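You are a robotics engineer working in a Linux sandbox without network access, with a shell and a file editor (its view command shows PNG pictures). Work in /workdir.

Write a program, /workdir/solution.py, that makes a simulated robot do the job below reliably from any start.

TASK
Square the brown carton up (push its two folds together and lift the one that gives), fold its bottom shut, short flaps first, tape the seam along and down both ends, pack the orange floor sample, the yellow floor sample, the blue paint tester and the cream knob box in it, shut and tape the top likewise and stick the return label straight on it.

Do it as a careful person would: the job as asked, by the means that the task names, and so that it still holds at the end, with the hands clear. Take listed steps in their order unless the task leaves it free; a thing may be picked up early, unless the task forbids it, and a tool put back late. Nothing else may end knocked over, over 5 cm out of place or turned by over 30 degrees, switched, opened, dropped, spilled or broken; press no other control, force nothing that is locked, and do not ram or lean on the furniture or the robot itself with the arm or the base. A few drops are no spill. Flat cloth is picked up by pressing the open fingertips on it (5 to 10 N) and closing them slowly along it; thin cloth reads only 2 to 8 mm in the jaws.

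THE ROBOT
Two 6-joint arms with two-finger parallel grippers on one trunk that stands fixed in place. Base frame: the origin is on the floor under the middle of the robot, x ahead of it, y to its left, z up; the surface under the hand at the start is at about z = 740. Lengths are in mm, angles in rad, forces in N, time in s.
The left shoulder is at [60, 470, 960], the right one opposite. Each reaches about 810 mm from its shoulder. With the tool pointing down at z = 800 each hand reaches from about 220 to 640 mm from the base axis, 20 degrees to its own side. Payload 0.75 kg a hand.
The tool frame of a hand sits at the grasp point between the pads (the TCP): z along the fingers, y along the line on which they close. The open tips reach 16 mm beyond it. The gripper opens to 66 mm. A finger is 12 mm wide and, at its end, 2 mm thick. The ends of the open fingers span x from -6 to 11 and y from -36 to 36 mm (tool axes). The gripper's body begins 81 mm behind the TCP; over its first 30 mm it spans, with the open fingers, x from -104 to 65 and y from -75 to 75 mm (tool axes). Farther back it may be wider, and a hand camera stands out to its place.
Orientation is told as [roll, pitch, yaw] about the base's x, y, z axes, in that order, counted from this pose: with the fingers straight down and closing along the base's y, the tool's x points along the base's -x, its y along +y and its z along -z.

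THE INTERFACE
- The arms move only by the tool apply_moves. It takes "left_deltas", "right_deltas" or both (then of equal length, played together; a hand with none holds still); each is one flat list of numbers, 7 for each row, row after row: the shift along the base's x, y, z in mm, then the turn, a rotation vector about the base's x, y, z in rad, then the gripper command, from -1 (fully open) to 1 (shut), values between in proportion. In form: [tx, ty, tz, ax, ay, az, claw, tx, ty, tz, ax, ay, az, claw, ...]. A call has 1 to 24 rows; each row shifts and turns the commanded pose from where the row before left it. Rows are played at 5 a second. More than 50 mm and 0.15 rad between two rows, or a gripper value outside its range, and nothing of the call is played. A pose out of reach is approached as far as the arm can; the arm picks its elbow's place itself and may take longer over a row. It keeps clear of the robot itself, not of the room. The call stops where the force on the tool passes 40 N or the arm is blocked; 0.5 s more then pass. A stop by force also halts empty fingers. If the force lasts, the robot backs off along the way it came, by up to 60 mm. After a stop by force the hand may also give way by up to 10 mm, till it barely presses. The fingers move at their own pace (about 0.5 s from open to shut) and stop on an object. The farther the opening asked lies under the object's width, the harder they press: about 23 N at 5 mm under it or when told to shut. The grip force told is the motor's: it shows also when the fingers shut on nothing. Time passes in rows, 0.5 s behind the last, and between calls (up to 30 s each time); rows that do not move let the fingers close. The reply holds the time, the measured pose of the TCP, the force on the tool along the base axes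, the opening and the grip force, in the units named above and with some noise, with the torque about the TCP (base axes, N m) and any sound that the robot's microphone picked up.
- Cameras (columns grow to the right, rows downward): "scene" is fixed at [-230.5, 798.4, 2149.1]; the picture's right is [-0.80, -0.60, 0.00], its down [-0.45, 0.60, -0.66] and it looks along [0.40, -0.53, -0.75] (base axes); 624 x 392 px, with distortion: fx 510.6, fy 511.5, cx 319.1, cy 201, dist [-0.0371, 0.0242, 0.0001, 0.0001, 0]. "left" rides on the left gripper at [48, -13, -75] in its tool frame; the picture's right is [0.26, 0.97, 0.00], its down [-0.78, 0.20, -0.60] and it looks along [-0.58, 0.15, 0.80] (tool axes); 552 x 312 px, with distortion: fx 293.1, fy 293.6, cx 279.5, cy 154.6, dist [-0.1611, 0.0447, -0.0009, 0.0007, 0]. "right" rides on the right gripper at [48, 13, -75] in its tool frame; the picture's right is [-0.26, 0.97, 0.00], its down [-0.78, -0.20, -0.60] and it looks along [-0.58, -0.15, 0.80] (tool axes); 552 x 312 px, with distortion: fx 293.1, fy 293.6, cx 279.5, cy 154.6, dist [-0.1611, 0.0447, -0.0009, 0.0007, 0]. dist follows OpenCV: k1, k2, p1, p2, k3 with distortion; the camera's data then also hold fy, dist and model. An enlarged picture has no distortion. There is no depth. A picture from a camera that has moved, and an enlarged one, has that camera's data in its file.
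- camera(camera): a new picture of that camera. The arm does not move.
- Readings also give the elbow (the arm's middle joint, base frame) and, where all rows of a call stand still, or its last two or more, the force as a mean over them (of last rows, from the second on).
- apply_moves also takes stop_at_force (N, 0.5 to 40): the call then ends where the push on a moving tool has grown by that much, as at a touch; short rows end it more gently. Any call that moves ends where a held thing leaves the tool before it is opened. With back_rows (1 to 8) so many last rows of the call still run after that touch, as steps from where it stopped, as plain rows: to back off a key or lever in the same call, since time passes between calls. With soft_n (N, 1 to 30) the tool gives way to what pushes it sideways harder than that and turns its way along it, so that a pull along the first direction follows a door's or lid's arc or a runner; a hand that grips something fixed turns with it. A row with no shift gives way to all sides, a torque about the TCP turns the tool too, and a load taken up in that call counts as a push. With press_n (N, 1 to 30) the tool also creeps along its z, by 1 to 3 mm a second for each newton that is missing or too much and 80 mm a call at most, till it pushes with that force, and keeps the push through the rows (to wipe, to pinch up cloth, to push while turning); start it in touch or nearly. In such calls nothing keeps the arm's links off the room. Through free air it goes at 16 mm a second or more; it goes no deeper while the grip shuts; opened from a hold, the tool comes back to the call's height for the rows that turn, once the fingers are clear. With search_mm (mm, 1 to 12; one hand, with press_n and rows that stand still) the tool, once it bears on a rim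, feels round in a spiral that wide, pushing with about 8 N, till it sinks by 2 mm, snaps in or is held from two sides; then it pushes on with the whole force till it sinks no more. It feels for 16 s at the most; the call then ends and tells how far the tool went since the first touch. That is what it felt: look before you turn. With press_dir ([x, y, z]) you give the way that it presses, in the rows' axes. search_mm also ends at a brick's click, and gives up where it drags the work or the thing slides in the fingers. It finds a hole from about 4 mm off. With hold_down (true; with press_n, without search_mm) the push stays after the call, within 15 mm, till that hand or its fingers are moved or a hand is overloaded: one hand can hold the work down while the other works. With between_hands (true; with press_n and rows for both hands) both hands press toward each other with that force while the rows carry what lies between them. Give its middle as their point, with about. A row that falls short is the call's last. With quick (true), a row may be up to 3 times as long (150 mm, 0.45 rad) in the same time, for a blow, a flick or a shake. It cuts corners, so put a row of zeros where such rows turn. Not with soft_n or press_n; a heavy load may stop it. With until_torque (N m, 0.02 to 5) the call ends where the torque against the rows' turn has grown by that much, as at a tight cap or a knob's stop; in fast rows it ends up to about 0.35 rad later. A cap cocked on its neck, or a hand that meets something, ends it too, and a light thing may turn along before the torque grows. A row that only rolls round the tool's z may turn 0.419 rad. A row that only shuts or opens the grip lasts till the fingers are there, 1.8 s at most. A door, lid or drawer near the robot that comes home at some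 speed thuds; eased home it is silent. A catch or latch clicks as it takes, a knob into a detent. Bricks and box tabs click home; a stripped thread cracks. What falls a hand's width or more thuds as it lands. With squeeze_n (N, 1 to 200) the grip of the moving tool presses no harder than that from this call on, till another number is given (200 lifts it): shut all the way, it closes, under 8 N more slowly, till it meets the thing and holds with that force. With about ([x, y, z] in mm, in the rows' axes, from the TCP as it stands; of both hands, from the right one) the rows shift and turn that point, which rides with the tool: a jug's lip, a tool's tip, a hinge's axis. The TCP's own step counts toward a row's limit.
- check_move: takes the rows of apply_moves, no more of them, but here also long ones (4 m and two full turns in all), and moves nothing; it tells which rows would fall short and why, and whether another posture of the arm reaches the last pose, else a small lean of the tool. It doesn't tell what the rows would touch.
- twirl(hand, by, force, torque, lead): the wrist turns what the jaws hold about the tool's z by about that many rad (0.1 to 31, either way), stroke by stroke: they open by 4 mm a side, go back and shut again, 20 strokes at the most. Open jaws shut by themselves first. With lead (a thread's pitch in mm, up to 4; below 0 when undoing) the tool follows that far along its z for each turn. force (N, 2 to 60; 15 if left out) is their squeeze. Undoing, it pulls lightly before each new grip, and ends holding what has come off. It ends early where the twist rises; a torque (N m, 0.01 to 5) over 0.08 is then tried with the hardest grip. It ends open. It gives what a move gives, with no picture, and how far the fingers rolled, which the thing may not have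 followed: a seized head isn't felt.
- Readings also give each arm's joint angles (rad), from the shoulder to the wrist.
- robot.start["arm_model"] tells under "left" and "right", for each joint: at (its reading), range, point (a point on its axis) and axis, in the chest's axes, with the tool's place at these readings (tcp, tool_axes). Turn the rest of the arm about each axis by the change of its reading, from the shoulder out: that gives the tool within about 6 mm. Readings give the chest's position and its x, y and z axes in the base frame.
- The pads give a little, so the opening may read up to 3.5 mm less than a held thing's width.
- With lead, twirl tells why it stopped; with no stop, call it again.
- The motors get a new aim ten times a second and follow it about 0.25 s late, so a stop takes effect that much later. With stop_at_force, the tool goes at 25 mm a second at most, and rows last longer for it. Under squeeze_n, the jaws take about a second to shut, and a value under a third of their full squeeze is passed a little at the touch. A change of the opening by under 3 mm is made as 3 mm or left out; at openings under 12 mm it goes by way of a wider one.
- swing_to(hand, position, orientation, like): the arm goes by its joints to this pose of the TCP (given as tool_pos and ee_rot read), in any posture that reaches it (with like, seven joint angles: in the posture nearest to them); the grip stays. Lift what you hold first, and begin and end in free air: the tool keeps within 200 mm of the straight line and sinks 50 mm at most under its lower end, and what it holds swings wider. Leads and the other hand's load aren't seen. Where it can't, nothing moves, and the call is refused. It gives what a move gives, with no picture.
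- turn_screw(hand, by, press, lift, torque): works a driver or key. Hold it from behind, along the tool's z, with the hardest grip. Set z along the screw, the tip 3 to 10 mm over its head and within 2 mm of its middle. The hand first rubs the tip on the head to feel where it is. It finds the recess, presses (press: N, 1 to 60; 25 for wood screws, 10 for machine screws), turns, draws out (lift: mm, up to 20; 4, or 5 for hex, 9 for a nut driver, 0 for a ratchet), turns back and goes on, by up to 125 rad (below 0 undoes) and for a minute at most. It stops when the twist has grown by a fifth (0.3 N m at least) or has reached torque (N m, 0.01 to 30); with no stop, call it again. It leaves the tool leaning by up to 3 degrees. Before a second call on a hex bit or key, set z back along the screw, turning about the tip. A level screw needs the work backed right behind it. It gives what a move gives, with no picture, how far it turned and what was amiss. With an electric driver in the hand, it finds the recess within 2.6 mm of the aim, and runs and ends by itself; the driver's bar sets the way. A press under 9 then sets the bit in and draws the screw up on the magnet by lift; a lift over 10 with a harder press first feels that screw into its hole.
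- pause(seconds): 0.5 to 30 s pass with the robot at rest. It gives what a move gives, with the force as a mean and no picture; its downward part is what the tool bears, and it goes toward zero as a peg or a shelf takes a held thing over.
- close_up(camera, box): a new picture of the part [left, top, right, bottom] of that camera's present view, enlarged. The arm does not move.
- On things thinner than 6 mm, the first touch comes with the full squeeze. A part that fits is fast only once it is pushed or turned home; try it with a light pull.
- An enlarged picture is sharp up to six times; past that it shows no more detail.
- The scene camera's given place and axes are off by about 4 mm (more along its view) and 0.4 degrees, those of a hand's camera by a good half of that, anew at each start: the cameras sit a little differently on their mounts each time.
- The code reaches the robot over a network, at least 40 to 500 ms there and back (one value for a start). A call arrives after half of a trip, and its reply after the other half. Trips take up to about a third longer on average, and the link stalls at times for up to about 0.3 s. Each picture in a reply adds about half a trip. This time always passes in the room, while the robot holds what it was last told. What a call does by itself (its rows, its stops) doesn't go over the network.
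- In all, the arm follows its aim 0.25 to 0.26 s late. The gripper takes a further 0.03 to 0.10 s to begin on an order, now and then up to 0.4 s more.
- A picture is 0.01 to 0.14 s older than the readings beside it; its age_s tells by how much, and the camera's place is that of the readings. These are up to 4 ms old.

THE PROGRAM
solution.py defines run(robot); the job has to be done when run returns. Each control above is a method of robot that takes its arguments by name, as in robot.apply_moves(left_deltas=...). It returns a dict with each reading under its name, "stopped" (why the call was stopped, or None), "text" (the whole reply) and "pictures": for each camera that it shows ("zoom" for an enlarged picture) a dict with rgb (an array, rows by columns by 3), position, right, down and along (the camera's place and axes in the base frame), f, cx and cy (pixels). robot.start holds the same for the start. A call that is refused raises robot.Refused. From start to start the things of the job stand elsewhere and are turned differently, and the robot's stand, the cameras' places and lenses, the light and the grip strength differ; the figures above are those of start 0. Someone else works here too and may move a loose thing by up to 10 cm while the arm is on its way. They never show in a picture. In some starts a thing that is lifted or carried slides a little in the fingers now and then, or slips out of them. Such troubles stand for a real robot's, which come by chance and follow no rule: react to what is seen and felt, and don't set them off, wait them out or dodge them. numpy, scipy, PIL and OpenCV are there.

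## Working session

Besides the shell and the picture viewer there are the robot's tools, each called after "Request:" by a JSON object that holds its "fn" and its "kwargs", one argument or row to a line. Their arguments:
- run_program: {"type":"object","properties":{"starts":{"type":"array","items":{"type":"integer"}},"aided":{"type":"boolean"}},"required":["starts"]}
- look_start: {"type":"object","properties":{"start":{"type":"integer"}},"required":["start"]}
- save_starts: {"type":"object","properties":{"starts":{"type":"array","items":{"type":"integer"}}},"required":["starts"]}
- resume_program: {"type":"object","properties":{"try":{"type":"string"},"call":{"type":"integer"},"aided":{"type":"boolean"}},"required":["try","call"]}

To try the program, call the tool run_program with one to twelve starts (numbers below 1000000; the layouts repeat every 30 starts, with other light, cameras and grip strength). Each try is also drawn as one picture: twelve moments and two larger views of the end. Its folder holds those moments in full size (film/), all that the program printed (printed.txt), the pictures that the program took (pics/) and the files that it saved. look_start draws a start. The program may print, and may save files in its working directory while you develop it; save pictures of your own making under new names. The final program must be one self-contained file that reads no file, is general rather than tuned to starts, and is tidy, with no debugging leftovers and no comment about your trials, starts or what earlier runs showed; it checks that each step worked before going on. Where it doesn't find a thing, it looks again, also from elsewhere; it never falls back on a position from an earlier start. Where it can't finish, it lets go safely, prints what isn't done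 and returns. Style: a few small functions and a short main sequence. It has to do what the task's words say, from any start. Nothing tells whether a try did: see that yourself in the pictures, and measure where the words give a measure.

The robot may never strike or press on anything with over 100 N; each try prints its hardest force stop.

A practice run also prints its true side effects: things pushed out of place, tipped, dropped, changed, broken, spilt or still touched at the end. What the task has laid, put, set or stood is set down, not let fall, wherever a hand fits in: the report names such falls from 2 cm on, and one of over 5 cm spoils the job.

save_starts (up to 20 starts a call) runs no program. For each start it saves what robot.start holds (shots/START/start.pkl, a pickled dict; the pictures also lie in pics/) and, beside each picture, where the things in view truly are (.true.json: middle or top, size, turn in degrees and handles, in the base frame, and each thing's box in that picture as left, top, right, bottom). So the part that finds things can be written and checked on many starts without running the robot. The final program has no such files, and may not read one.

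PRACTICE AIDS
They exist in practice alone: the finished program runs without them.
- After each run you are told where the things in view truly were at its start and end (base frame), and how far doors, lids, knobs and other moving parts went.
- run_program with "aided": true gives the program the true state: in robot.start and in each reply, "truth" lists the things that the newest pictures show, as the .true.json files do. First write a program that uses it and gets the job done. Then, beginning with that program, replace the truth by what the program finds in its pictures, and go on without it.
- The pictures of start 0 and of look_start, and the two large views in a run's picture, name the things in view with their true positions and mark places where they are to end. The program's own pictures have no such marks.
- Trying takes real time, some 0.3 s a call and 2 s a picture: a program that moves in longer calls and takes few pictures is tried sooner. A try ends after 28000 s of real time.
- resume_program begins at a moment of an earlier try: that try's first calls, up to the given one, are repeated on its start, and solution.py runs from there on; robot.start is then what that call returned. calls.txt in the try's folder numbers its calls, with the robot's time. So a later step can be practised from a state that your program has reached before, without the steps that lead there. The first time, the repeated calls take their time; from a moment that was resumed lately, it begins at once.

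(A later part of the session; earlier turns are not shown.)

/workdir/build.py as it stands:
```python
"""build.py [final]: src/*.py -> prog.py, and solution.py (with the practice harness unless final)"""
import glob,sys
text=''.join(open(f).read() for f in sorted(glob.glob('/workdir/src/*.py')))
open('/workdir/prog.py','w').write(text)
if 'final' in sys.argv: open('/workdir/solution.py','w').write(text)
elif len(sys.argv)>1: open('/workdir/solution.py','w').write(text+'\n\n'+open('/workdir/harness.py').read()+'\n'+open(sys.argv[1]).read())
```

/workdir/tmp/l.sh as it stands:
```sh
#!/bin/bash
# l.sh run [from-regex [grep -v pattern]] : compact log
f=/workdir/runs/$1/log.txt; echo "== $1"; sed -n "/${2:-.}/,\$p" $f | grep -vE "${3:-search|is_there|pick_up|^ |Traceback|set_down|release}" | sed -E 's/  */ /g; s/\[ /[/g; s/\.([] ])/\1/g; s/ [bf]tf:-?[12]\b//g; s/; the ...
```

Request:
{"fn": "run_program", "kwargs": {
  "starts": [2,5,11,13],
  "aided": true
}}

```text
start 2: the program ran to its end; ended at 1344 s after 643 calls; force stops 0; side effects: none; picture: runs/092_start2/film.png
truly, at the start (base frame, mm): brown carton middle [422.0, 14.0, 742.0], turned -82.0 degrees; orange floor sample middle [432.0, 315.0, 750.0], turned 76.0 degrees; brown carton inside top [377.0, 8.0, 823.0], turned -82.0 degrees; yellow floor sample middle [643.0, 111.0, 750.0], turned -83.0 degrees; blue paint tester middle [643.0, 297.0, 760.0], turned -45.0 degrees; cream knob box middle [557.0, 213.0, 759.0], turned -93.0 degrees; return label middle [659.0, -178.0, 815.0], turned -90.0 degrees; brown carton back bottom flap middle [353.0, -157.0, 751.0], turned to 0.0 degrees (shut 90.0, open 0.0); brown carton back wall middle [443.0, -144.0, 751.0], turned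 to 178.0 degrees (shut 90.0, open 0.0); brown carton front bottom flap middle [331.0, 2.0, 742.0], turned to 0.0 degrees (shut 90.0, open 0.0); brown carton left bottom flap middle [331.0, 32.0, 748.0], turned to 0.0 degrees (shut 90.0, open 0.0); brown carton left wall middle [417.0, 44.0, 748.0], turned to 2.0 degrees (shut 90.0, open 0.0); brown carton back top flap middle [534.0, -132.0, 751.0], turned to 0.0 degrees (shut 90.0, open 0.0); brown carton front top flap middle [512.0, 27.0, 742.0], turned to 0.0 degrees (shut 90.0, open 0.0); brown carton left top flap middle [504.0, 56.0, 748.0], turned to 0.0 degrees (shut 90.0, open 0.0); red tape gun middle [493.0, -359.0, 769.0], turned -1.0 degrees
truly, at the end (base frame, mm): brown carton middle [458.0, 37.0, 792.0], turned -90.0 degrees; orange floor sample middle [424.0, 29.0, 757.0], turned -89.0 degrees; yellow floor sample middle [371.0, 39.0, 757.0], turned 91.0 degrees; blue paint tester middle [388.0, 23.0, 788.0], turned -138.0 degrees; cream knob box middle [322.0, 37.0, 764.0], turned 92.0 degrees; return label middle [659.0, -178.0, 815.0], turned -90.0 degrees; brown carton left wall middle [377.0, 146.0, 792.0], turned to 87.7 degrees (shut 90.0, open 0.0); brown carton left top flap middle [378.0, 106.0, 831.0], turned to 100.9 degrees (shut 90.0, open 0.0); red tape gun middle [506.0, -360.0, 769.0], turned -5.0 degrees; brown carton back top flap middle [293.0, 32.0, 884.0], turned to -1.4 degrees (shut 90.0, open 0.0); brown carton right top flap middle [374.0, -40.0, 855.0], turned to 66.7 degrees (shut 90.0, open 0.0); brown carton right wall middle [375.0, -77.0, 792.0], turned to 87.7 degrees (shut 90.0, open 0.0); brown carton front top flap middle [459.0, 37.0, 884.0], turned to -1.2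 degrees (shut 90.0, open 0.0)
truly, parts that move: brown carton back bottom flap turns from 90 (shut) to 0 (open) degrees: 0 at the start, -71.5 to 90.5 on the way, 90 at the end; brown carton back wall turns from 90 (shut) to 0 (open) degrees: 178 at the start, 45 to 178 on the way, 92.3 at the end; brown carton front bottom flap turns from 90 (shut) to 0 (open) degrees: 0 at the start, -0.1 to 90.4 on the way, 90 at the end; brown carton left bottom flap turns from 90 (shut) to 0 (open) degrees: 0 at the start, -12.5 to 167.2 on the way, 89.7 at the end; brown carton left wall turns from 90 (shut) to 0 (open) degrees: 2 at the start, 2 to 135 on the way, 87.7 at the end; brown carton back top flap turns from 90 (shut) to 0 (open) degrees: 0 at the start, -2.5 to 3.8 on the way, -1.4 at the end; brown carton front top flap turns from 90 (shut) to 0 (open) degrees: 0 at the start, -1.7 to 1.8 on the way, -1.2 at the end; brown carton left top flap turns from 90 (shut) to 0 (open) degrees: 0 at the start, -12.4 to 166.7 on the way, 100.9 at the end
STOP in fold the short top flaps fold short flaps: it did not take

start 5: the program ran to its end; ended at 844 s after 386 calls; force stops 0; side effects: none; picture: runs/092_start5/film.png
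truly, at the start (base frame, mm): brown carton middle [421.0, 27.0, 742.0], turned -103.0 degrees; orange floor sample middle [313.0, 295.0, 750.0], turned -44.0 degrees; brown carton inside top [377.0, 37.0, 823.0], turned -103.0 degrees; yellow floor sample middle [489.0, 276.0, 750.0], turned 26.0 degrees; blue paint tester middle [624.0, 254.0, 760.0], turned 79.0 degrees; cream knob box middle [645.0, 72.0, 759.0], turned -26.0 degrees; return label middle [618.0, -178.0, 815.0], turned -104.0 degrees; brown carton back bottom flap middle [296.0, -108.0, 751.0], turned to 0.0 degrees (shut 90.0, open 0.0); brown carton back wall middle [385.0, -129.0, 751.0], turned to 178.0 degrees (shut 90.0, open 0.0); brown carton front bottom flap middle [332.0, 48.0, 742.0], turned to 0.0 degrees (shut 90.0, open 0.0); brown carton left bottom flap middle [342.0, 76.0, 748.0], turned to 0.0 degrees (shut 90.0, open 0.0); brown carton left wall middle [428.0, 56.0, 748.0], turned to 2.0 degrees (shut 90.0, open 0.0); brown carton back top flap middle [474.0, -149.0, 751.0], turned to 0.0 degrees (shut 90.0, open 0.0); brown carton left top flap middle [513.0, 37.0, 748.0], turned to 0.0 degrees (shut 90.0, open 0.0); brown carton front top flap middle [510.0, 6.0, 742.0], turned to 0.0 degrees (shut 90.0, open 0.0)
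truly, at the end (base frame, mm): brown carton middle [452.0, -48.0, 945.0], turned -86.0 degrees; orange floor sample middle [374.0, 370.0, 750.0], turned 0.0 degrees; yellow floor sample middle [555.0, 368.0, 750.0], turned 175.0 degrees; blue paint tester middle [624.0, 254.0, 760.0], turned 79.0 degrees; cream knob box middle [480.0, 293.0, 759.0], turned -1.0 degrees; return label middle [618.0, -178.0, 815.0], turned -104.0 degrees; brown carton right top flap middle [423.0, -164.0, 831.0], turned to -0.2 degrees (shut 90.0, open 0.0); red tape gun middle [470.0, -412.0, 769.0], turned -6.0 degrees; brown carton right wall middle [499.0, -159.0, 874.0], turned to 88.5 degrees (shut 90.0, open 0.0); brown carton front top flap middle [372.0, -53.0, 900.0], turned to 0.9 degrees (shut 90.0, open 0.0); brown carton left wall middle [484.0, 64.0, 874.0], turned to 88.5 degrees (shut 90.0, open 0.0); brown carton left top flap middle [408.0, 58.0, 831.0], turned to 1.2 degrees (shut 90.0, open 0.0); brown carton front bottom flap middle [515.0, -44.0, 934.0], turned to 90.4 degrees (shut 90.0, open 0.0)
truly, parts that move: brown carton back bottom flap turns from 90 (shut) to 0 (open) degrees: 0 at the start, -77 to 90.5 on the way, 90.4 at the end; brown carton back wall turns from 90 (shut) to 0 (open) degrees: 178 at the start, 45 to 178 on the way, 91.5 at the end; brown carton front bottom flap turns from 90 (shut) to 0 (open) degrees: 0 at the start, -0.1 to 90.5 on the way, 90.4 at the end; brown carton left bottom flap turns from 90 (shut) to 0 (open) degrees: 0 at the start, -14.2 to 167.4 on the way, 93.8 at the end; brown carton left wall turns from 90 (shut) to 0 (open) degrees: 2 at the start, 2 to 135 on the way, 88.5 at the end; brown carton back top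 flap turns from 90 (shut) to 0 (open) degrees: 0 at the start, 0 to 3.5 on the way, 2.7 at the end; brown carton left top flap turns from 90 (shut) to 0 (open) degrees: 0 at the start, -0.2 to 2.3 on the way, 1.2 at the end; brown carton front top flap turns from 90 (shut) to 0 (open) degrees: 0 at the start, -0.7 to 1.6 on the way, 0.9 at the end
STOP in turn it over the carton is not as expected

start 11: the program ran to its end; ended at 599 s after 276 calls; force stops 0; side effects: none; picture: runs/092_start11/film.png
truly, at the start (base frame, mm): brown carton middle [417.0, -47.0, 742.0], turned -94.0 degrees; orange floor sample middle [530.0, 137.0, 750.0], turned -98.0 degrees; brown carton inside top [373.0, -44.0, 823.0], turned -94.0 degrees; yellow floor sample middle [417.0, 195.0, 750.0], turned 90.0 degrees; blue paint tester middle [596.0, -84.0, 760.0], turned -59.0 degrees; cream knob box middle [602.0, -221.0, 759.0], turned -149.0 degrees; return label middle [665.0, -362.0, 815.0], turned -100.0 degrees; brown carton left bottom flap middle [332.0, -11.0, 748.0], turned to 0.0 degrees (shut 90.0, open 0.0); brown carton left wall middle [420.0, -17.0, 748.0], turned to 2.0 degrees (shut 90.0, open 0.0); brown carton front bottom flap middle [326.0, -40.0, 742.0], turned to 0.0 degrees (shut 90.0, open 0.0); brown carton left top flap middle [507.0, -23.0, 748.0], turned to 0.0 degrees (shut 90.0, open 0.0); brown carton front top flap middle [509.0, -53.0, 742.0], turned to 0.0 degrees (shut 90.0, open 0.0); red tape gun middle [436.0, -507.0, 769.0], turned 6.0 degrees; brown carton back bottom flap middle [315.0, -200.0, 751.0], turned to 0.0 degrees (shut 90.0, open 0.0); brown carton back wall middle [406.0, -206.0, 751.0],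 turned to 178.0 degrees (shut 90.0, open 0.0); brown carton right bottom flap middle [317.0, -230.0, 745.0], turned to -0.0 degrees (shut 90.0, open 0.0)
truly, at the end (base frame, mm): brown carton middle [428.0, 132.0, 742.0], turned -91.0 degrees; orange floor sample middle [486.0, 329.0, 750.0], turned -90.0 degrees; brown carton inside top [383.0, 134.0, 823.0], turned -91.0 degrees; yellow floor sample middle [365.0, 368.0, 750.0], turned 0.0 degrees; blue paint tester middle [567.0, 376.0, 761.0], turned -150.0 degrees; cream knob box middle [563.0, 315.0, 759.0], turned -91.0 degrees; return label middle [665.0, -362.0, 815.0], turned -100.0 degrees; brown carton left bottom flap middle [342.0, 188.0, 800.0], turned to -0.9 degrees (shut 90.0, open 0.0); red tape gun middle [436.0, -507.0, 769.0], turned 6.0 degrees; brown carton left wall middle [429.0, 185.0, 800.0], turned to 43.2 degrees (shut 90.0, open 0.0); brown carton left top flap middle [517.0, 183.0, 799.0], turned to 1.2 degrees (shut 90.0, open 0.0); brown carton front bottom flap middle [337.0, 135.0, 742.0], turned to 0.5 degrees (shut 90.0, open 0.0); brown carton back bottom flap middle [342.0, 18.0, 880.0], turned to -37.1 degrees (shut 90.0, open 0.0)
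truly, parts that move: brown carton left bottom flap turns from 90 (shut) to 0 (open) degrees: 0 at the start, -1 to 0.4 on the way, -0.9 at the end; brown carton left wall turns from 90 (shut) to 0 (open) degrees: 2 at the start, 2 to 105.9 on the way, 43.2 at the end; brown carton front bottom flap turns from 90 (shut) to 0 (open) degrees: 0 at the start, -2.7 to 0.5 on the way, 0.5 at the end; brown carton left top flap turns from 90 (shut) to 0 (open) degrees: 0 at the start, -0.2 to 1.2 on the way, 1.2 at the end; brown carton front top flap turns from 90 (shut) to 0 (open) degrees: 0 at the start, 0 to 0.6 on the way, 0.5 at the end; brown carton back bottom flap turns from 90 (shut) to 0 (open) degrees: 0 at the start, -75 to 0.4 on the way, -37.1 at the end; brown carton back wall turns from 90 (shut) to 0 (open) degrees: 178 at the start, 74.1 to 178 on the way, 136.8 at the end; brown carton right bottom flap turns from 90 (shut) to 0 (open) degrees: -0 at the start, -0 to 0.7 on the way, 0.7 at the end
STOP in square the carton lift wall: a move was stopped (out of reach)

start 13: the program ran to its end; ended at 2136 s after 912 calls; force stops 0; side effects: cream knob box was let fall 2 cm into its place; picture: runs/092_start13/film.png
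truly, at the start (base frame, mm): brown carton middle [428.0, 20.0, 742.0], turned -90.0 degrees; orange floor sample middle [639.0, 151.0, 750.0], turned -146.0 degrees; brown carton inside top [383.0, 20.0, 823.0], turned -90.0 degrees; yellow floor sample middle [430.0, 284.0, 750.0], turned 90.0 degrees; blue paint tester middle [337.0, 178.0, 760.0], turned 120.0 degrees; cream knob box middle [613.0, 246.0, 759.0], turned -172.0 degrees; return label middle [648.0, -250.0, 815.0], turned -90.0 degrees; brown carton back bottom flap middle [337.0, -140.0, 751.0], turned to 0.0 degrees (shut 90.0, open 0.0); brown carton back wall middle [428.0, -140.0, 751.0], turned to 178.0 degrees (shut 90.0, open 0.0); brown carton front bottom flap middle [337.0, 20.0, 742.0], turned to 0.0 degrees (shut 90.0, open 0.0); brown carton left bottom flap middle [341.0, 50.0, 748.0], turned to 0.0 degrees (shut 90.0, open 0.0); brown carton left wall middle [428.0, 50.0, 748.0], turned to 2.0 degrees (shut 90.0, open 0.0); brown carton back top flap middle [519.0, -140.0, 751.0], turned to 0.0 degrees (shut 90.0, open 0.0); brown carton front top flap middle [519.0, 20.0, 742.0], turned to 0.0 degrees (shut 90.0, open 0.0); brown carton left top flap middle [515.0, 50.0, 748.0], turned to 0.0 degrees (shut 90.0, open 0.0); red tape gun middle [452.0, -368.0, 769.0], turned 5.0 degrees
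truly, at the end (base frame, mm): brown carton middle [476.0, 2.0, 792.0], turned -68.0 degrees; return label middle [360.0, -45.0, 845.0], turned 21.0 degrees; red tape gun middle [487.0, -368.0, 769.0], turned 3.0 degrees; brown carton right top flap middle [426.0, -96.0, 836.0], turned to 94.5 degrees (shut 90.0, open 0.0); brown carton right wall middle [441.0, -133.0, 792.0], turned to 89.1 degrees (shut 90.0, open 0.0); brown carton back top flap middle [362.0, -45.0, 843.0], turned to 90.4 degrees (shut 90.0, open 0.0); brown carton left wall middle [359.0, 75.0, 792.0], turned to 89.1 degrees (shut 90.0, open 0.0); brown carton left top flap middle [374.0, 37.0, 838.0], turned to 91.5 degrees (shut 90.0, open 0.0)
truly, parts that move: brown carton back bottom flap turns from 90 (shut) to 0 (open) degrees: 0 at the start, -83.7 to 90.6 on the way, 90 at the end; brown carton back wall turns from 90 (shut) to 0 (open) degrees: 178 at the start, 45 to 178 on the way, 90.9 at the end; brown carton front bottom flap turns from 90 (shut) to 0 (open) degrees: 0 at the start, -0.1 to 90.5 on the way, 90 at the end; brown carton left bottom flap turns from 90 (shut) to 0 (open) degrees: 0 at the start, -12.7 to 167.1 on the way, 89.7 at the end; brown carton left wall turns from 90 (shut) to 0 (open) degrees: 2 at the start, 2 to 135 on the way, 89.1 at the end; brown carton back top flap turns from 90 (shut) to 0 (open) degrees: 0 at the start, -4.1 to 90.5 on the way, 90.4 at the end; brown carton front top flap turns from 90 (shut) to 0 (open) degrees: 0 at the start, -0.3 to 90.6 on the way, 90.4 at the end; brown carton left top flap turns from 90 (shut) to 0 (open) degrees: 0 at the start, -13.1 to 151.7 on the way, 91.5 at the end
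STOP in label it stick label: it did not take
```

```bash
cd /workdir; W=170 tmp/l.sh 092_start13 'checkpoint 5' 'search|is_there|^ |Traceback|set_down|let_go|pick_up' | cut -c1-175
```

```text
== 092_start13
263/634 == checkpoint 5 after fold the short bottom flaps
285/681 fold_long_flaps l err[-2 1 -1] w65 r err[-5 4 -6] w28 | [335 -135 871] -46.0/90 bbf:90 fbf:89 lbf:96 lw:89 rbf:95
289/689 watch_carton fit 0.81 [391 -79 43 89 90 96 90 96] | [335 -134 871] -46.0/90 bbf:90 fbf:90 lbf:96 lw:89 rbf:95
290/691 == checkpoint take_gun289 after 
305/716 measure_gun droop 54 grip 22.8 21.9 true 55
310/728 measure_gun droop 53 grip 23.3 21.9 true 55
315/738 measure_gun droop 47 grip 22.8 21.9 true 48
321/750 measure_gun droop 32 grip 23.2 21.9 true 32
324/758 roll [-125 -32] read [-2 -125 -38] [7 -12 -6] w22.1 rip
325/760 roll [-125 -10] read [-4 -117 -19] [2 -6 -9] w23.2
326/762 roll [-125 14] read [-3 -117 5] [1 -5 -8] w23.5 rip
327/765 roll [-124 29] read [1 -121 27] [7 -5 -4] w22.1
328/770 roll [-102 31] read [-0 -94 29] [7 -2 -3] w21.9
329/772 roll [-102 18] read [-2 -100 21] [4 -3 7] w21.9 rip
330/778 roll [15 18] read [-1 15 21] [-2 -2 7] w21.9 rip, rip, rip
333/787 roll [85 18] read [-1 85 22] [-2 -3 8] w21.9 rip, rip
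336/793 roll [106 18] read [-2 101 20] [-3 -4 5] w21.9
337/796 roll [124 18] read [-4 116 18] [-6 -5 2] w22.1 rip
338/802 roll [141 3] read [-0 142 4] [-6 -11 -5] w21.9
339/803 roll [141 -0] read [-1 141 2] [1 -0 -3] w21.9
340/804 roll [133 4] read [2 129 -1] [8 15 -6] w22.1
341/806 roll [128 4] read [1 127 -1] [9 16 -5] w22.3
342/807 roll [123 4] read [1 125 -1] [9 16 -5] w22.5 rip
343/809 roll [122 -14] read [-0 124 -13] [1 6 -2] w22.8
344/810 roll [121 -32] read [0 122 -28] [-0 5 -2] w23.0 rip
345/810 end_tape l err[-1 1 3] w0 r err[-2 3 1] w23 | [335 -134 871] -46.0/90 bbf:91 fbf:90 lbf:96 lw:89 rbf:95
347/820 ~ heard: snap ['draw_off:1543', 'play:649']
347/820 roll [185 50] read [-1 181 41] [6 5 -3] w21.9 snap
356/852 release [-2 -1 1]
358/853 put_gun_back l err[-5 2 6] w0 r err[-1 1 0] w48 | [336 -134 871] -46.0/90 bbf:91 fbf:90 lbf:96 lw:89 rbf:95
364/871 watch_carton fit 0.85 [392 -77 44 89 90 96 90 96] | [336 -134 871] -46.0/90 bbf:91 fbf:90 lbf:96 lw:89 rbf:97
371/893 tape_shows ################
372/895 == checkpoint 6 after shut and tape the bottom
383/925 lay_down l err[0 -3 0] w66 r err[0 -2 -3] w66 | [463 -41 905] -89.0/180 bbf:90 fbf:90 lbf:94 lw:89 rbf:94
387/932 watch_carton fit 0.95 [458 -43 1 91 0 0 0 0] | [463 -41 905] -89.0/180 bbf:90 fbf:90 lbf:94 lw:89 rbf:94
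400/969 stand_up l err[-1 -4 -2] w44 r err[-3 2 -8] w44 | [467 44 792] -90.0/90 bbf:90 fbf:90 lbf:92 ltf:-1 lw:89 rbf:92
404/978 watch_carton fit 0.94 [382 43 -0 92 1 -2 1 -1] | [467 44 792] -90.0/90 bbf:90 fbf:90 lbf:92 ltf:-1 lw:89 rbf:92
405/981 == checkpoint 7 after turn it over
424/1022 release [-6 8 1]
427/1027 stow l err[-2 4 2] w58 r err[-3 -2 1] w66 | [463 45 792] -90.0/90 bbf:90 fbf:90 lbf:90 ltf:-1 lw:89 rbf:90
436/1044 stow TROUBLE the yellow sample was missed
465/1102 release [-7 7 11]
468/1107 stow l err[-0 4 8] w56 r err[4 3 -0] w66 | [463 49 792] -89.0/90 bbf:90 fbf:90 lbf:90 ltf:-1 lw:89 rbf:90
487/1147 release [-4 6 12]
490/1152 stow l err[-0 2 6] w53 r err[4 3 -0] w66 | [463 49 792] -89.0/90 bbf:90 fbf:90 lbf:90 ltf:-1 lw:89 rbf:90
510/1193 release [-7 4 14]
513/1197 stow l err[-4 0 12] w62 r err[4 3 -0] w66 | [463 49 792] -89.0/90 bbf:90 fbf:90 lbf:90 ltf:-1 lw:89 rbf:90
517/1207 watch_carton fit 0.86 [377 46 1 92 1 -2 1 -1] | [463 49 792] -89.0/90 bbf:90 fbf:90 lbf:90 ltf:-1 lw:89 rbf:90
518/1209 == checkpoint 8 after pack it
526/1232 fold_short_flaps l err[0 0 0] w66 r err[0 1 2] w66 | [463 49 792] -89.0/90 bbf:90 fbf:90 lbf:90 ltf:88 lw:89 rbf:90 rtf:95
530/1239 watch_carton fit 0.82 [377 46 0 92 1 97 1 90] | [463 49 792] -89.0/90 bbf:90 fbf:90 lbf:90 ltf:88 lw:89 rbf:90 rtf:95
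531/1243 == checkpoint 9 after fold the short top flaps
553/1294 fold_long_flaps l err[-4 1 -3] w65 r err[0 3 -4] w28 | [452 -26 792] -50.0/90 bbf:90 btf:89 fbf:90 ftf:90 lbf:90 ltf:90 lw:89 rbf:90 rtf:95
561/1312 watch_carton fit 0.84 [386 -79 39 92 90 97 90 90] | [452 -26 792] -50.0/90 bbf:90 btf:90 fbf:90 ftf:90 lbf:90 ltf:90 lw:89 rbf:90 rtf:95
562/1315 == checkpoint take_gun561 after 
580/1351 measure_gun droop 57 grip 23.2 21.9 true 55
585/1362 measure_gun droop 55 grip 22.9 21.9 true 56
590/1371 measure_gun droop 50 grip 22.9 21.9 true 52
596/1384 measure_gun droop 28 grip 22.9 21.9 true 28
600/1393 roll [-125 -32] read [-2 -125 -42] [4 -10 -8] w22.3 rip, snap, rip
601/1395 roll [-125 -10] read [-6 -116 -24] [1 -7 -9] w23.7 snap, rip
602/1397 roll [-125 14] read [-3 -115 2] [1 -5 -10] w23.9 rip
603/1400 roll [-124 29] read [2 -120 25] [6 -4 -7] w22.1
604/1405 roll [-102 33] read [-1 -94 29] [7 -1 -6] w21.9
605/1408 roll [-102 19] read [-1 -100 18] [2 -3 7] w21.9 rip
606/1413 roll [15 18] read [-0 17 20] [-4 -3 7] w22.1 rip, rip, rip, rip
609/1423 roll [85 18] read [-1 81 20] [-4 -4 8] w21.9 rip, rip
612/1429 roll [106 18] read [-2 100 19] [-3 -3 5] w21.9 rip
613/1432 roll [124 18] read [-2 115 17] [-4 -6 3] w21.9
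614/1436 roll [141 3] read [2 140 5] [-5 -8 -3] w21.9
615/1437 roll [141 -0] read [2 140 3] [-3 -5 -3] w21.9
616/1438 roll [133 4] read [2 125 -0] [7 13 -7] w22.1 rip
617/1440 roll [132 -14] read [4 125 -10] [-0 3 -2] w22.1
618/1442 roll [131 -32] read [3 124 -27] [1 4 -1] w22.3
619/1444 roll [126 -32] read [1 120 -36] [5 12 -8] w22.5
620/1445 roll [121 -32] read [1 116 -36] [6 12 -7] w23.2
621/1446 roll [116 -32] read [1 112 -36] [6 11 -7] w23.7
622/1447 roll [111 -32] read [1 108 -37] [5 12 -8] w24.2
623/1447 end_tape l err[0 3 0] w0 r err[2 4 -11] w24 | [453 -26 792] -50.0/90 bbf:90 btf:90 fbf:90 ftf:90 lbf:90 ltf:94 lw:89 rbf:90 rtf:95
625/1456 roll [185 50] read [2 180 41] [6 8 -4] w22.1
629/1470 ~ heard: snap ['draw_off:1547', 'play:649']
634/1488 release [-1 0 1]
636/1489 put_gun_back l err[-3 -0 7] w0 r err[0 4 0] w48 | [453 -27 792] -50.0/90 bbf:90 btf:90 fbf:90 ftf:90 lbf:90 ltf:94 lw:89 rbf:90 rtf:95
641/1502 watch_carton fit 0.85 [386 -80 40 92 90 97 90 90] | [453 -27 792] -50.0/90 bbf:90 btf:90 fbf:90 ftf:90 lbf:90 ltf:94 lw:89 rbf:90 rtf:95
650/1522 tape_shows ###############.
659/1546 watch_carton fit 0.79 [387 -80 39 92 90 97 90 90] | [454 -28 792] -50.0/90 bbf:90 btf:90 fbf:90 ftf:90 lbf:90 ltf:94 lw:89 rbf:90 rtf:95
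660/1550 == checkpoint take_gun659 after 
679/1586 measure_gun droop 57 grip 23.1 21.9 true 55
684/1598 measure_gun droop 53 grip 22.9 21.9 true 55
689/1607 measure_gun droop 50 grip 23.2 21.9 true 50
695/1619 measure_gun droop 29 grip 22.9 21.9 true 29
699/1629 roll [-125 -32] read [-1 -123 -41] [3 -10 -7] w23.0 rip, snap, rip
700/1630 roll [-125 -10] read [-6 -117 -25] [0 -8 -10] w24.2
701/1633 roll [-125 14] read [-2 -115 1] [3 -6 -9] w24.2
702/1636 roll [-124 29] read [2 -121 25] [6 -4 -6] w21.9
703/1640 roll [-102 33] read [1 -93 30] [8 -2 -5] w21.9
704/1643 roll [-102 18] read [-1 -100 19] [2 -3 8] w22.1 snap, rip
705/1648 roll [15 18] read [-0 16 20] [-3 -3 6] w22.1 rip, rip, rip
708/1658 roll [85 18] read [0 82 21] [-2 -3 10] w21.9 rip, rip, rip
711/1664 roll [106 18] read [-1 99 19] [-3 -5 5] w21.9 rip
712/1667 roll [124 18] read [-2 114 17] [-4 -5 2] w21.9
713/1671 roll [141 3] read [3 141 5] [-5 -9 -2] w21.9
714/1672 roll [141 -0] read [3 140 3] [-1 -1 -2] w21.9
715/1674 roll [133 4] read [3 125 -1] [6 11 -7] w22.1
716/1675 roll [128 4] read [3 122 -0] [7 13 -7] w22.3
717/1676 roll [123 4] read [3 118 -1] [6 12 -6] w23.0
718/1678 roll [118 4] read [2 114 -0] [6 13 -6] w23.2
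719/1679 roll [113 4] read [2 109 -0] [6 13 -7] w23.9
720/1680 roll [108 4] read [1 106 -1] [6 13 -8] w24.4
721/1682 roll [107 -14] read [3 106 -11] [-0 5 -2] w24.4
722/1684 roll [106 -32] read [2 104 -30] [-1 5 -1] w24.6
723/1684 end_tape l err[-1 3 0] w0 r err[1 3 -1] w25 | [455 -30 792] -50.0/90 bbf:90 btf:90 fbf:90 ftf:90 lbf:90 ltf:95 lw:89 rbf:90 rtf:95
725/1692 roll [185 50] read [1 179 40] [6 5 -4] w21.9
729/1706 ~ heard: snap ['draw_off:1547', 'play:649']
734/1724 release [-2 -1 2]
736/1726 put_gun_back l err[-1 -0 6] w0 r err[-2 1 1] w48 | [455 -30 792] -50.0/90 bbf:90 btf:90 fbf:90 ftf:90 lbf:90 ltf:94 lw:89 rbf:90 rtf:95
741/1739 watch_carton fit 0.86 [388 -83 40 92 90 97 90 90] | [455 -30 792] -50.0/90 bbf:90 btf:90 fbf:90 ftf:90 lbf:90 ltf:94 lw:89 rbf:90 rtf:95
750/1759 tape_shows ###############.
758/1776 watch_carton fit 0.75 [388 -82 40 92 90 97 90 90] | [455 -31 792] -50.0/90 bbf:90 btf:90 fbf:90 ftf:90 lbf:90 ltf:94 lw:89 rbf:90 rtf:95
759/1779 == checkpoint take_gun758 after 
776/1807 measure_gun droop 57 grip 22.6 21.9 true 55
781/1818 measure_gun droop 54 grip 22.7 21.9 true 55
786/1827 measure_gun droop 48 grip 22.7 21.9 true 49
792/1839 measure_gun droop 32 grip 23.0 21.9 true 32
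796/1849 roll [-125 -32] read [-2 -125 -40] [6 -10 -8] w22.8 rip, snap, rip
797/1850 roll [-125 -10] read [-4 -119 -23] [-2 -6 -9] w23.7 snap, rip
798/1852 roll [-125 14] read [-2 -117 3] [1 -5 -8] w23.9
799/1856 roll [-124 29] read [3 -121 26] [6 -5 -6] w22.1
800/1860 roll [-102 32] read [0 -94 30] [7 -3 -5] w21.9
801/1863 roll [-102 19] read [-1 -100 20] [4 -3 6] w21.9 snap, rip
802/1868 roll [15 19] read [1 14 21] [-3 -3 7] w21.9 rip, rip, rip, rip
805/1878 roll [85 18] read [2 79 22] [-3 -4 8] w21.9 rip, rip, rip
808/1884 roll [106 19] read [-1 97 20] [-3 -5 7] w21.9
809/1887 roll [124 19] read [-1 114 17] [-4 -5 2] w22.1 rip
810/1891 roll [141 3] read [4 139 5] [-5 -9 -4] w21.9
811/1892 roll [141 0] read [3 138 1] [-3 -4 -2] w21.9
812/1894 roll [133 4] read [4 123 -1] [6 13 -6] w22.3
813/1895 roll [128 4] read [3 121 -1] [6 14 -6] w22.5
814/1896 roll [123 4] read [3 117 -1] [5 14 -5] w23.0
815/1898 roll [118 4] read [2 114 -0] [7 13 -6] w23.5
816/1899 roll [113 4] read [2 110 -2] [7 14 -6] w23.9
817/1900 roll [108 4] read [3 107 -1] [6 14 -7] w24.4 rip
818/1902 roll [107 -14] read [3 106 -11] [-1 4 -2] w24.6
819/1904 roll [106 -32] read [3 105 -30] [-1 4 -2] w24.6 rip, snap, rip
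820/1904 end_tape l err[-1 2 0] w0 r err[1 4 -0] w25 | [456 -32 792] -50.0/90 bbf:90 btf:90 fbf:90 ftf:91 lbf:90 ltf:95 lw:89 rbf:90 rtf:95
822/1912 ~ heard: snap ['draw_off:1543', 'play:649']
822/1912 roll [185 50] read [2 179 41] [7 6 -5] w22.1 snap
831/1944 release [-1 4 2]
833/1946 put_gun_back l err[-2 0 7] w0 r err[-1 5 2] w48 | [456 -32 792] -50.0/90 bbf:90 btf:90 fbf:90 ftf:91 lbf:90 ltf:95 lw:89 rbf:90 rtf:95
838/1960 watch_carton fit 0.86 [389 -85 39 92 90 97 90 90] | [456 -32 792] -50.0/90 bbf:90 btf:90 fbf:90 ftf:91 lbf:90 ltf:95 lw:89 rbf:90 rtf:94
843/1972 tape_shows ################
844/1974 == checkpoint 10 after shut and tape the top
855/1998 slide l err[6 -1 6] w0 r err[3 1 -2] w0 | [475 2 792] -69.0/90 bbf:90 btf:90 fbf:90 ftf:90 lbf:90 ltf:94 lw:89 rbf:90 rtf:94
859/2008 watch_carton fit 0.82 [395 -28 21 92 90 97 90 90] | [475 2 792] -69.0/90 bbf:90 btf:90 fbf:90 ftf:90 lbf:90 ltf:94 lw:89 rbf:90 rtf:94
898/2098 stick_label l err[-2 -3 -2] w48 r err[4 -1 5] w14 | [476 2 792] -68.0/90 bbf:90 btf:90 fbf:90 ftf:90 lbf:90 ltf:92 lw:89 rbf:90 rtf:94
903/2114 label_shows False fit 0.89 [-41 -2 91] {'name': 'return label', 'centre': [360.0, -45.0, 845.0], 'size': [76.0, 114.0, 0.0], 'yaw': 21.0, 'tilt': 0, 'foot_top_z'
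903/2114 STOP in label it Trouble('stick label: it did not take') 
```

View /workdir/runs/092_start13/film.png

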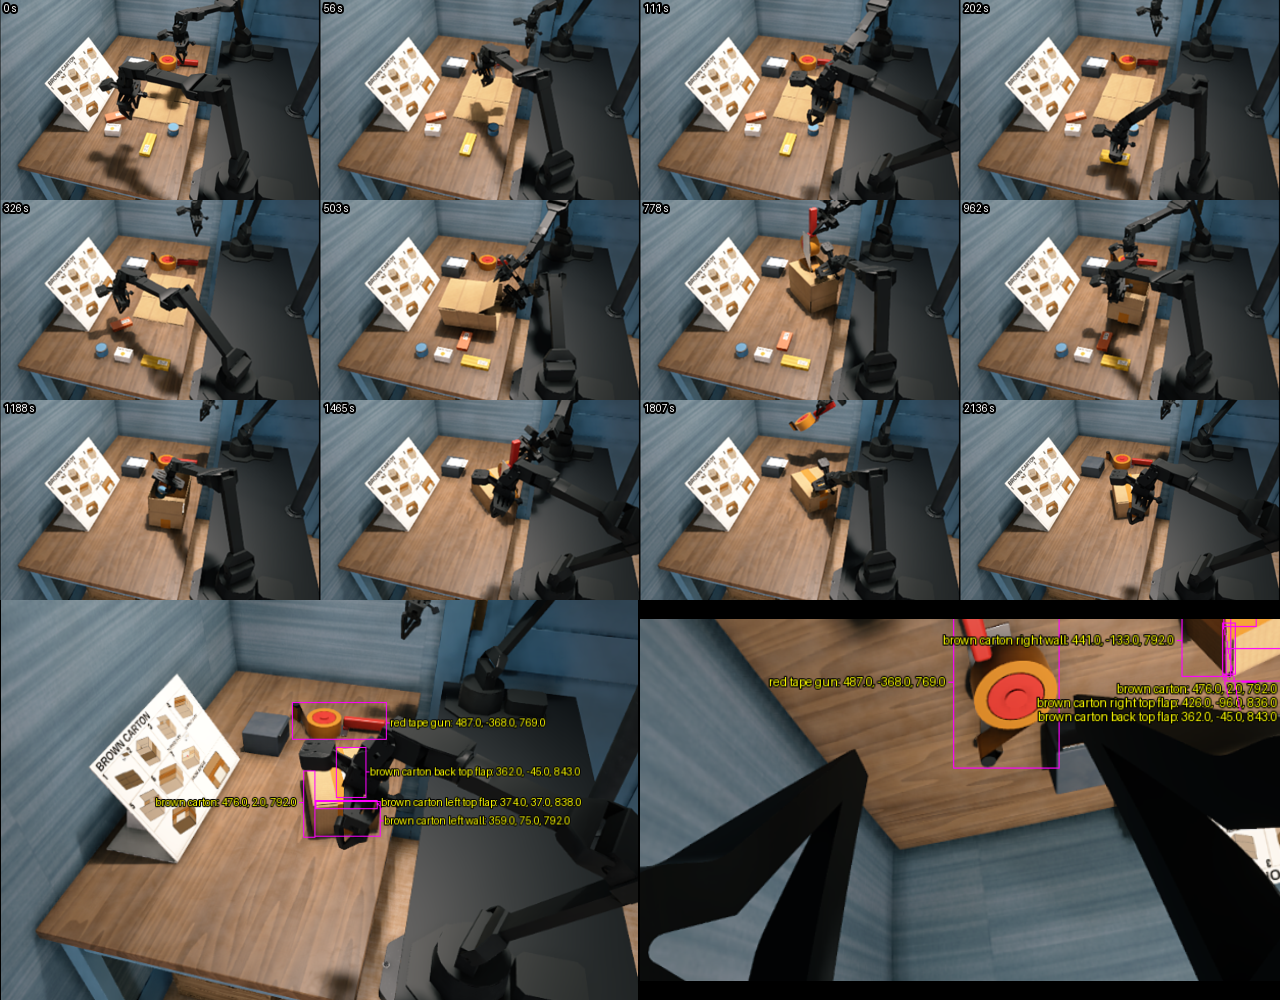

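```bash
cd /workdir && wc -l src/*.py && cat tmp/go.sh && cat tmp/l.sh && cat src/9_main.py
```

```text
  134 src/1_poses.py
  152 src/2_solids.py
  218 src/3_sight.py
  245 src/4_arms.py
  176 src/5_survey.py
  274 src/6_carton.py
  182 src/7_goods.py
  228 src/8_tape.py
  165 src/9_main.py
 1774 total
#!/bin/bash
# go.sh [run ckpt [last]] : builds solution.py for a resume
cd /workdir; echo -n > tmp/e0.py
[ -n "$1" ] && { d=$(ls -d runs/$1); echo "RESUME='/workdir/$d/ckpt_$2.pkl'" >> tmp/e0.py; grep "== checkpoint $2 " $d/log.txt; }
[ -n "$3" ] && echo "LAST=$3" >> tmp/e0.py
python3 build.py tmp/e0.py
#!/bin/bash
# l.sh run [from-regex [grep -v pattern]] : compact log
f=/workdir/runs/$1/log.txt; echo "== $1"; sed -n "/${2:-.}/,\$p" $f | grep -vE "${3:-search|is_there|pick_up|^ |Traceback|set_down|release}" | sed -E 's/  */ /g; s/\[ /[/g; s/\.([] ])/\1/g; s/ [bf]tf:-?[12]\b//g; s/; the commanded pose is now.*one//; s/\(the readings are from after the stop\)//; s/out of reach, approached as far as the arm can: row [0-9]+/OOR/' | cut -c1-${W:-160}


# ---------------------------------------------------------------- the job

FLAPS = NEAR, RIGHT_FLAP, FAR, LEFT_FLAP
FLAT_PLACES = (462, -20, 0), (456, -20, -1), (460, -8, 0), (458, 4, 0), (455, -10, -4)
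TAPING_STANDS = np.array([(386, -82, 47), (386, -66, 50), (390, -52, 53)])
FIRST_STAND, LYING, PACKING_STAND, LABELLING_STAND = (395, -50, 0), (467, -40, 0), (385, 40, 0), (400, 10, 15)


def let_go(cell):
    """Sets down what the hands hold, opens them and takes them out of the way."""
    for arm in cell.arms:
        if arm.load and arm.width() < breadth(arm.load) - 8:
            arm.load = None
        with suppress(Trouble):
            if arm.load is cell.gun:
                put_gun_back(cell)
            elif arm.load:
                set_down(cell, arm, arm.load.values)
        with suppress(Trouble):
            if arm.load:
                cell.go(arm, shift(z=TABLE - arm.goal[2, 3]) @ arm.goal, step=5, stop_at_force=12)
            arm.load, pinching = None, arm.opening == 0 and arm.width() > 1
            cell.go(arm, arm.pose(), push=[0, 0, 0], step=8, free=False)
            cell.grip({arm: min(arm.width() + 20, OPEN)}, squeeze_n=200)
            if arm.clearance([arm.joints()], cell.obstacles(arm)) < 40:
                cell.go(arm, shift(z=10 if pinching else 50) @ arm.goal @ shift(z=-50 * pinching), step=12)
        arm.contact = TIP
    for arm in cell.arms:
        with suppress(Trouble):
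            cell.travel(arm, rest_pose(arm))


def until(cell, done, step, *variants):
    """Tries a step in one variant after the other until a check says that it is done."""
    problem = "it did not take"
    for variant in variants:
        try:
            step(cell, *variant)
        except Trouble as trouble:
            problem = trouble
            let_go(cell)
        if done():
            return
    raise Trouble(f"{step.__name__.replace('_', ' ')}: {problem}")


def seen(cell, joints=None):
    """The carton's values as fresh pictures show them."""
    if not watch_carton(cell, cell.arms, joints or {}):
        raise Trouble("the carton is not as expected")
    return cell.carton.values


def clear_bench(cell):
    """Brings the goods out of the carton's way and into the left hand's reach, the easiest first."""
    failures = dict.fromkeys(cell.goods, 0)
    for _ in range(20):
        stages = {thing: difficulty(cell, thing) for thing in cell.goods}
        cell.reserved = np.array([*WORK_AREA, *[corridor(cell, thing) for thing in stages if stages[thing] == 2]])
        waiting = [thing for thing in cell.goods if not is_ready(cell, thing)]
        if not waiting:
            return
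        thing = min(waiting, key=lambda thing: (failures[thing], stages[thing], -thing.values[1]))
        try:
            bring_on(cell, thing, stages[thing])
        except Trouble:
            failures[thing] += 1
            let_go(cell)
    raise Trouble("the goods could not be laid ready")


def roomiest(cell, places, size, enough):
    """The first of some places where the carton has enough room beside the other things, or else the best."""
    others = cell.solids([cell.carton])
    return max(places, key=lambda place: min(apart(np.array([on_table(*place) @ upright(0, 0, *size, 0, 120)]), others), enough))


def square_up(cell):
    place = roomiest(cell, FLAT_PLACES, (262, 380), 6)
    seen(cell)
    until(cell, lambda: (abs(seen(cell)[:3] - place) < [10, 12, 4]).all(), slide, *[[place]] * 4)
    until(cell, lambda: seen(cell, {FAR: (-70, 0)})[FAR] < -22, raise_flap, [2.5], [0.5], [4.5], [2.5], [-1])
    until(cell, lambda: 82 < seen(cell, {WALL: (0, 110), FAR: (-70, 10)})[WALL] < 102, lift_wall, [], [])


def stand(cell, place):
    def stands():
        seen(cell, {WALL: (80, 100), **{k: (-45 * (k == FAR) - 15, 20) for k in FLAPS}})
        return cell.carton.pitch

    until(cell, stands, stand_up, [place], [place])


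def shut_short_flaps(cell):
    short = [RIGHT_FLAP, LEFT_FLAP]
    until(cell, lambda: seen(cell, {k: (40, 115) for k in short})[short].min() > 83, fold_short_flaps, [], [], [])


def shut_and_tape(cell):
    if cell.carton.values[NEAR] < 90:
        fold_long_flaps(cell, roomiest(cell, TAPING_STANDS - [0, 0, 6 * cell.carton.sealed], (166, 226), 20))
    else:
        cell.travel(cell.left, holding_pose(rim_frame(cell.carton), 90, 30))
        press_shut(cell)
    watch_carton(cell, [cell.right], {}, 15, 6)
    take_gun(cell)
    try:
        start_tape(cell)
        run_tape(cell)
        end_tape(cell)
    finally:
        draw_off(cell)
    put_gun_back(cell)


def is_taped(cell):
    shows = tape_shows(cell) if watch_carton(cell, cell.arms, {}) else np.zeros(1, bool)
    if shows.sum() < 5:
        seen(cell, {NEAR: (-60, 80), FAR: (-60, 80)})
    return shows.all()


def seal(cell):
    until(cell, lambda: is_taped(cell), shut_and_tape, [], [], [])


def turn_over(cell):
    lay_down(cell, LYING)
    seen(cell)
    stand(cell, PACKING_STAND)


def pack(cell):
    cell.travel(cell.right, rest_pose(cell.right))
    for thing in cell.goods:
        until(cell, lambda: thing not in cell.things, stow, *[[thing]] * 3)
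    seen(cell)


def label(cell):
    slide(cell, LABELLING_STAND)
    seen(cell)
    cell.travel(cell.left, rest_pose(cell.left))
    until(cell, lambda: label_shows(cell), stick_label, [])


STEPS = [("find the things", lambda cell: survey(cell)), ("lay the goods ready", clear_bench), ("square the carton", square_up),
         ("stand it up", lambda cell: stand(cell, FIRST_STAND)), ("fold the short bottom flaps", shut_short_flaps),
         ("shut and tape the bottom", seal),
         ("turn it over", turn_over), ("pack it", pack), ("fold the short top flaps", shut_short_flaps),
         ("shut and tape the top", seal),
         ("label it", label), ("clear the hands", rest)]


def run(robot):
    cell = Cell(robot)
    for number, (_, step) in enumerate(STEPS):
        try:
            step(cell)
        except (Trouble, robot.Refused) as trouble:
            print(f"Stopped, since {trouble}. Not done:", ", ".join(name for name, _ in STEPS[number:]))
            let_go(cell)
            return
```

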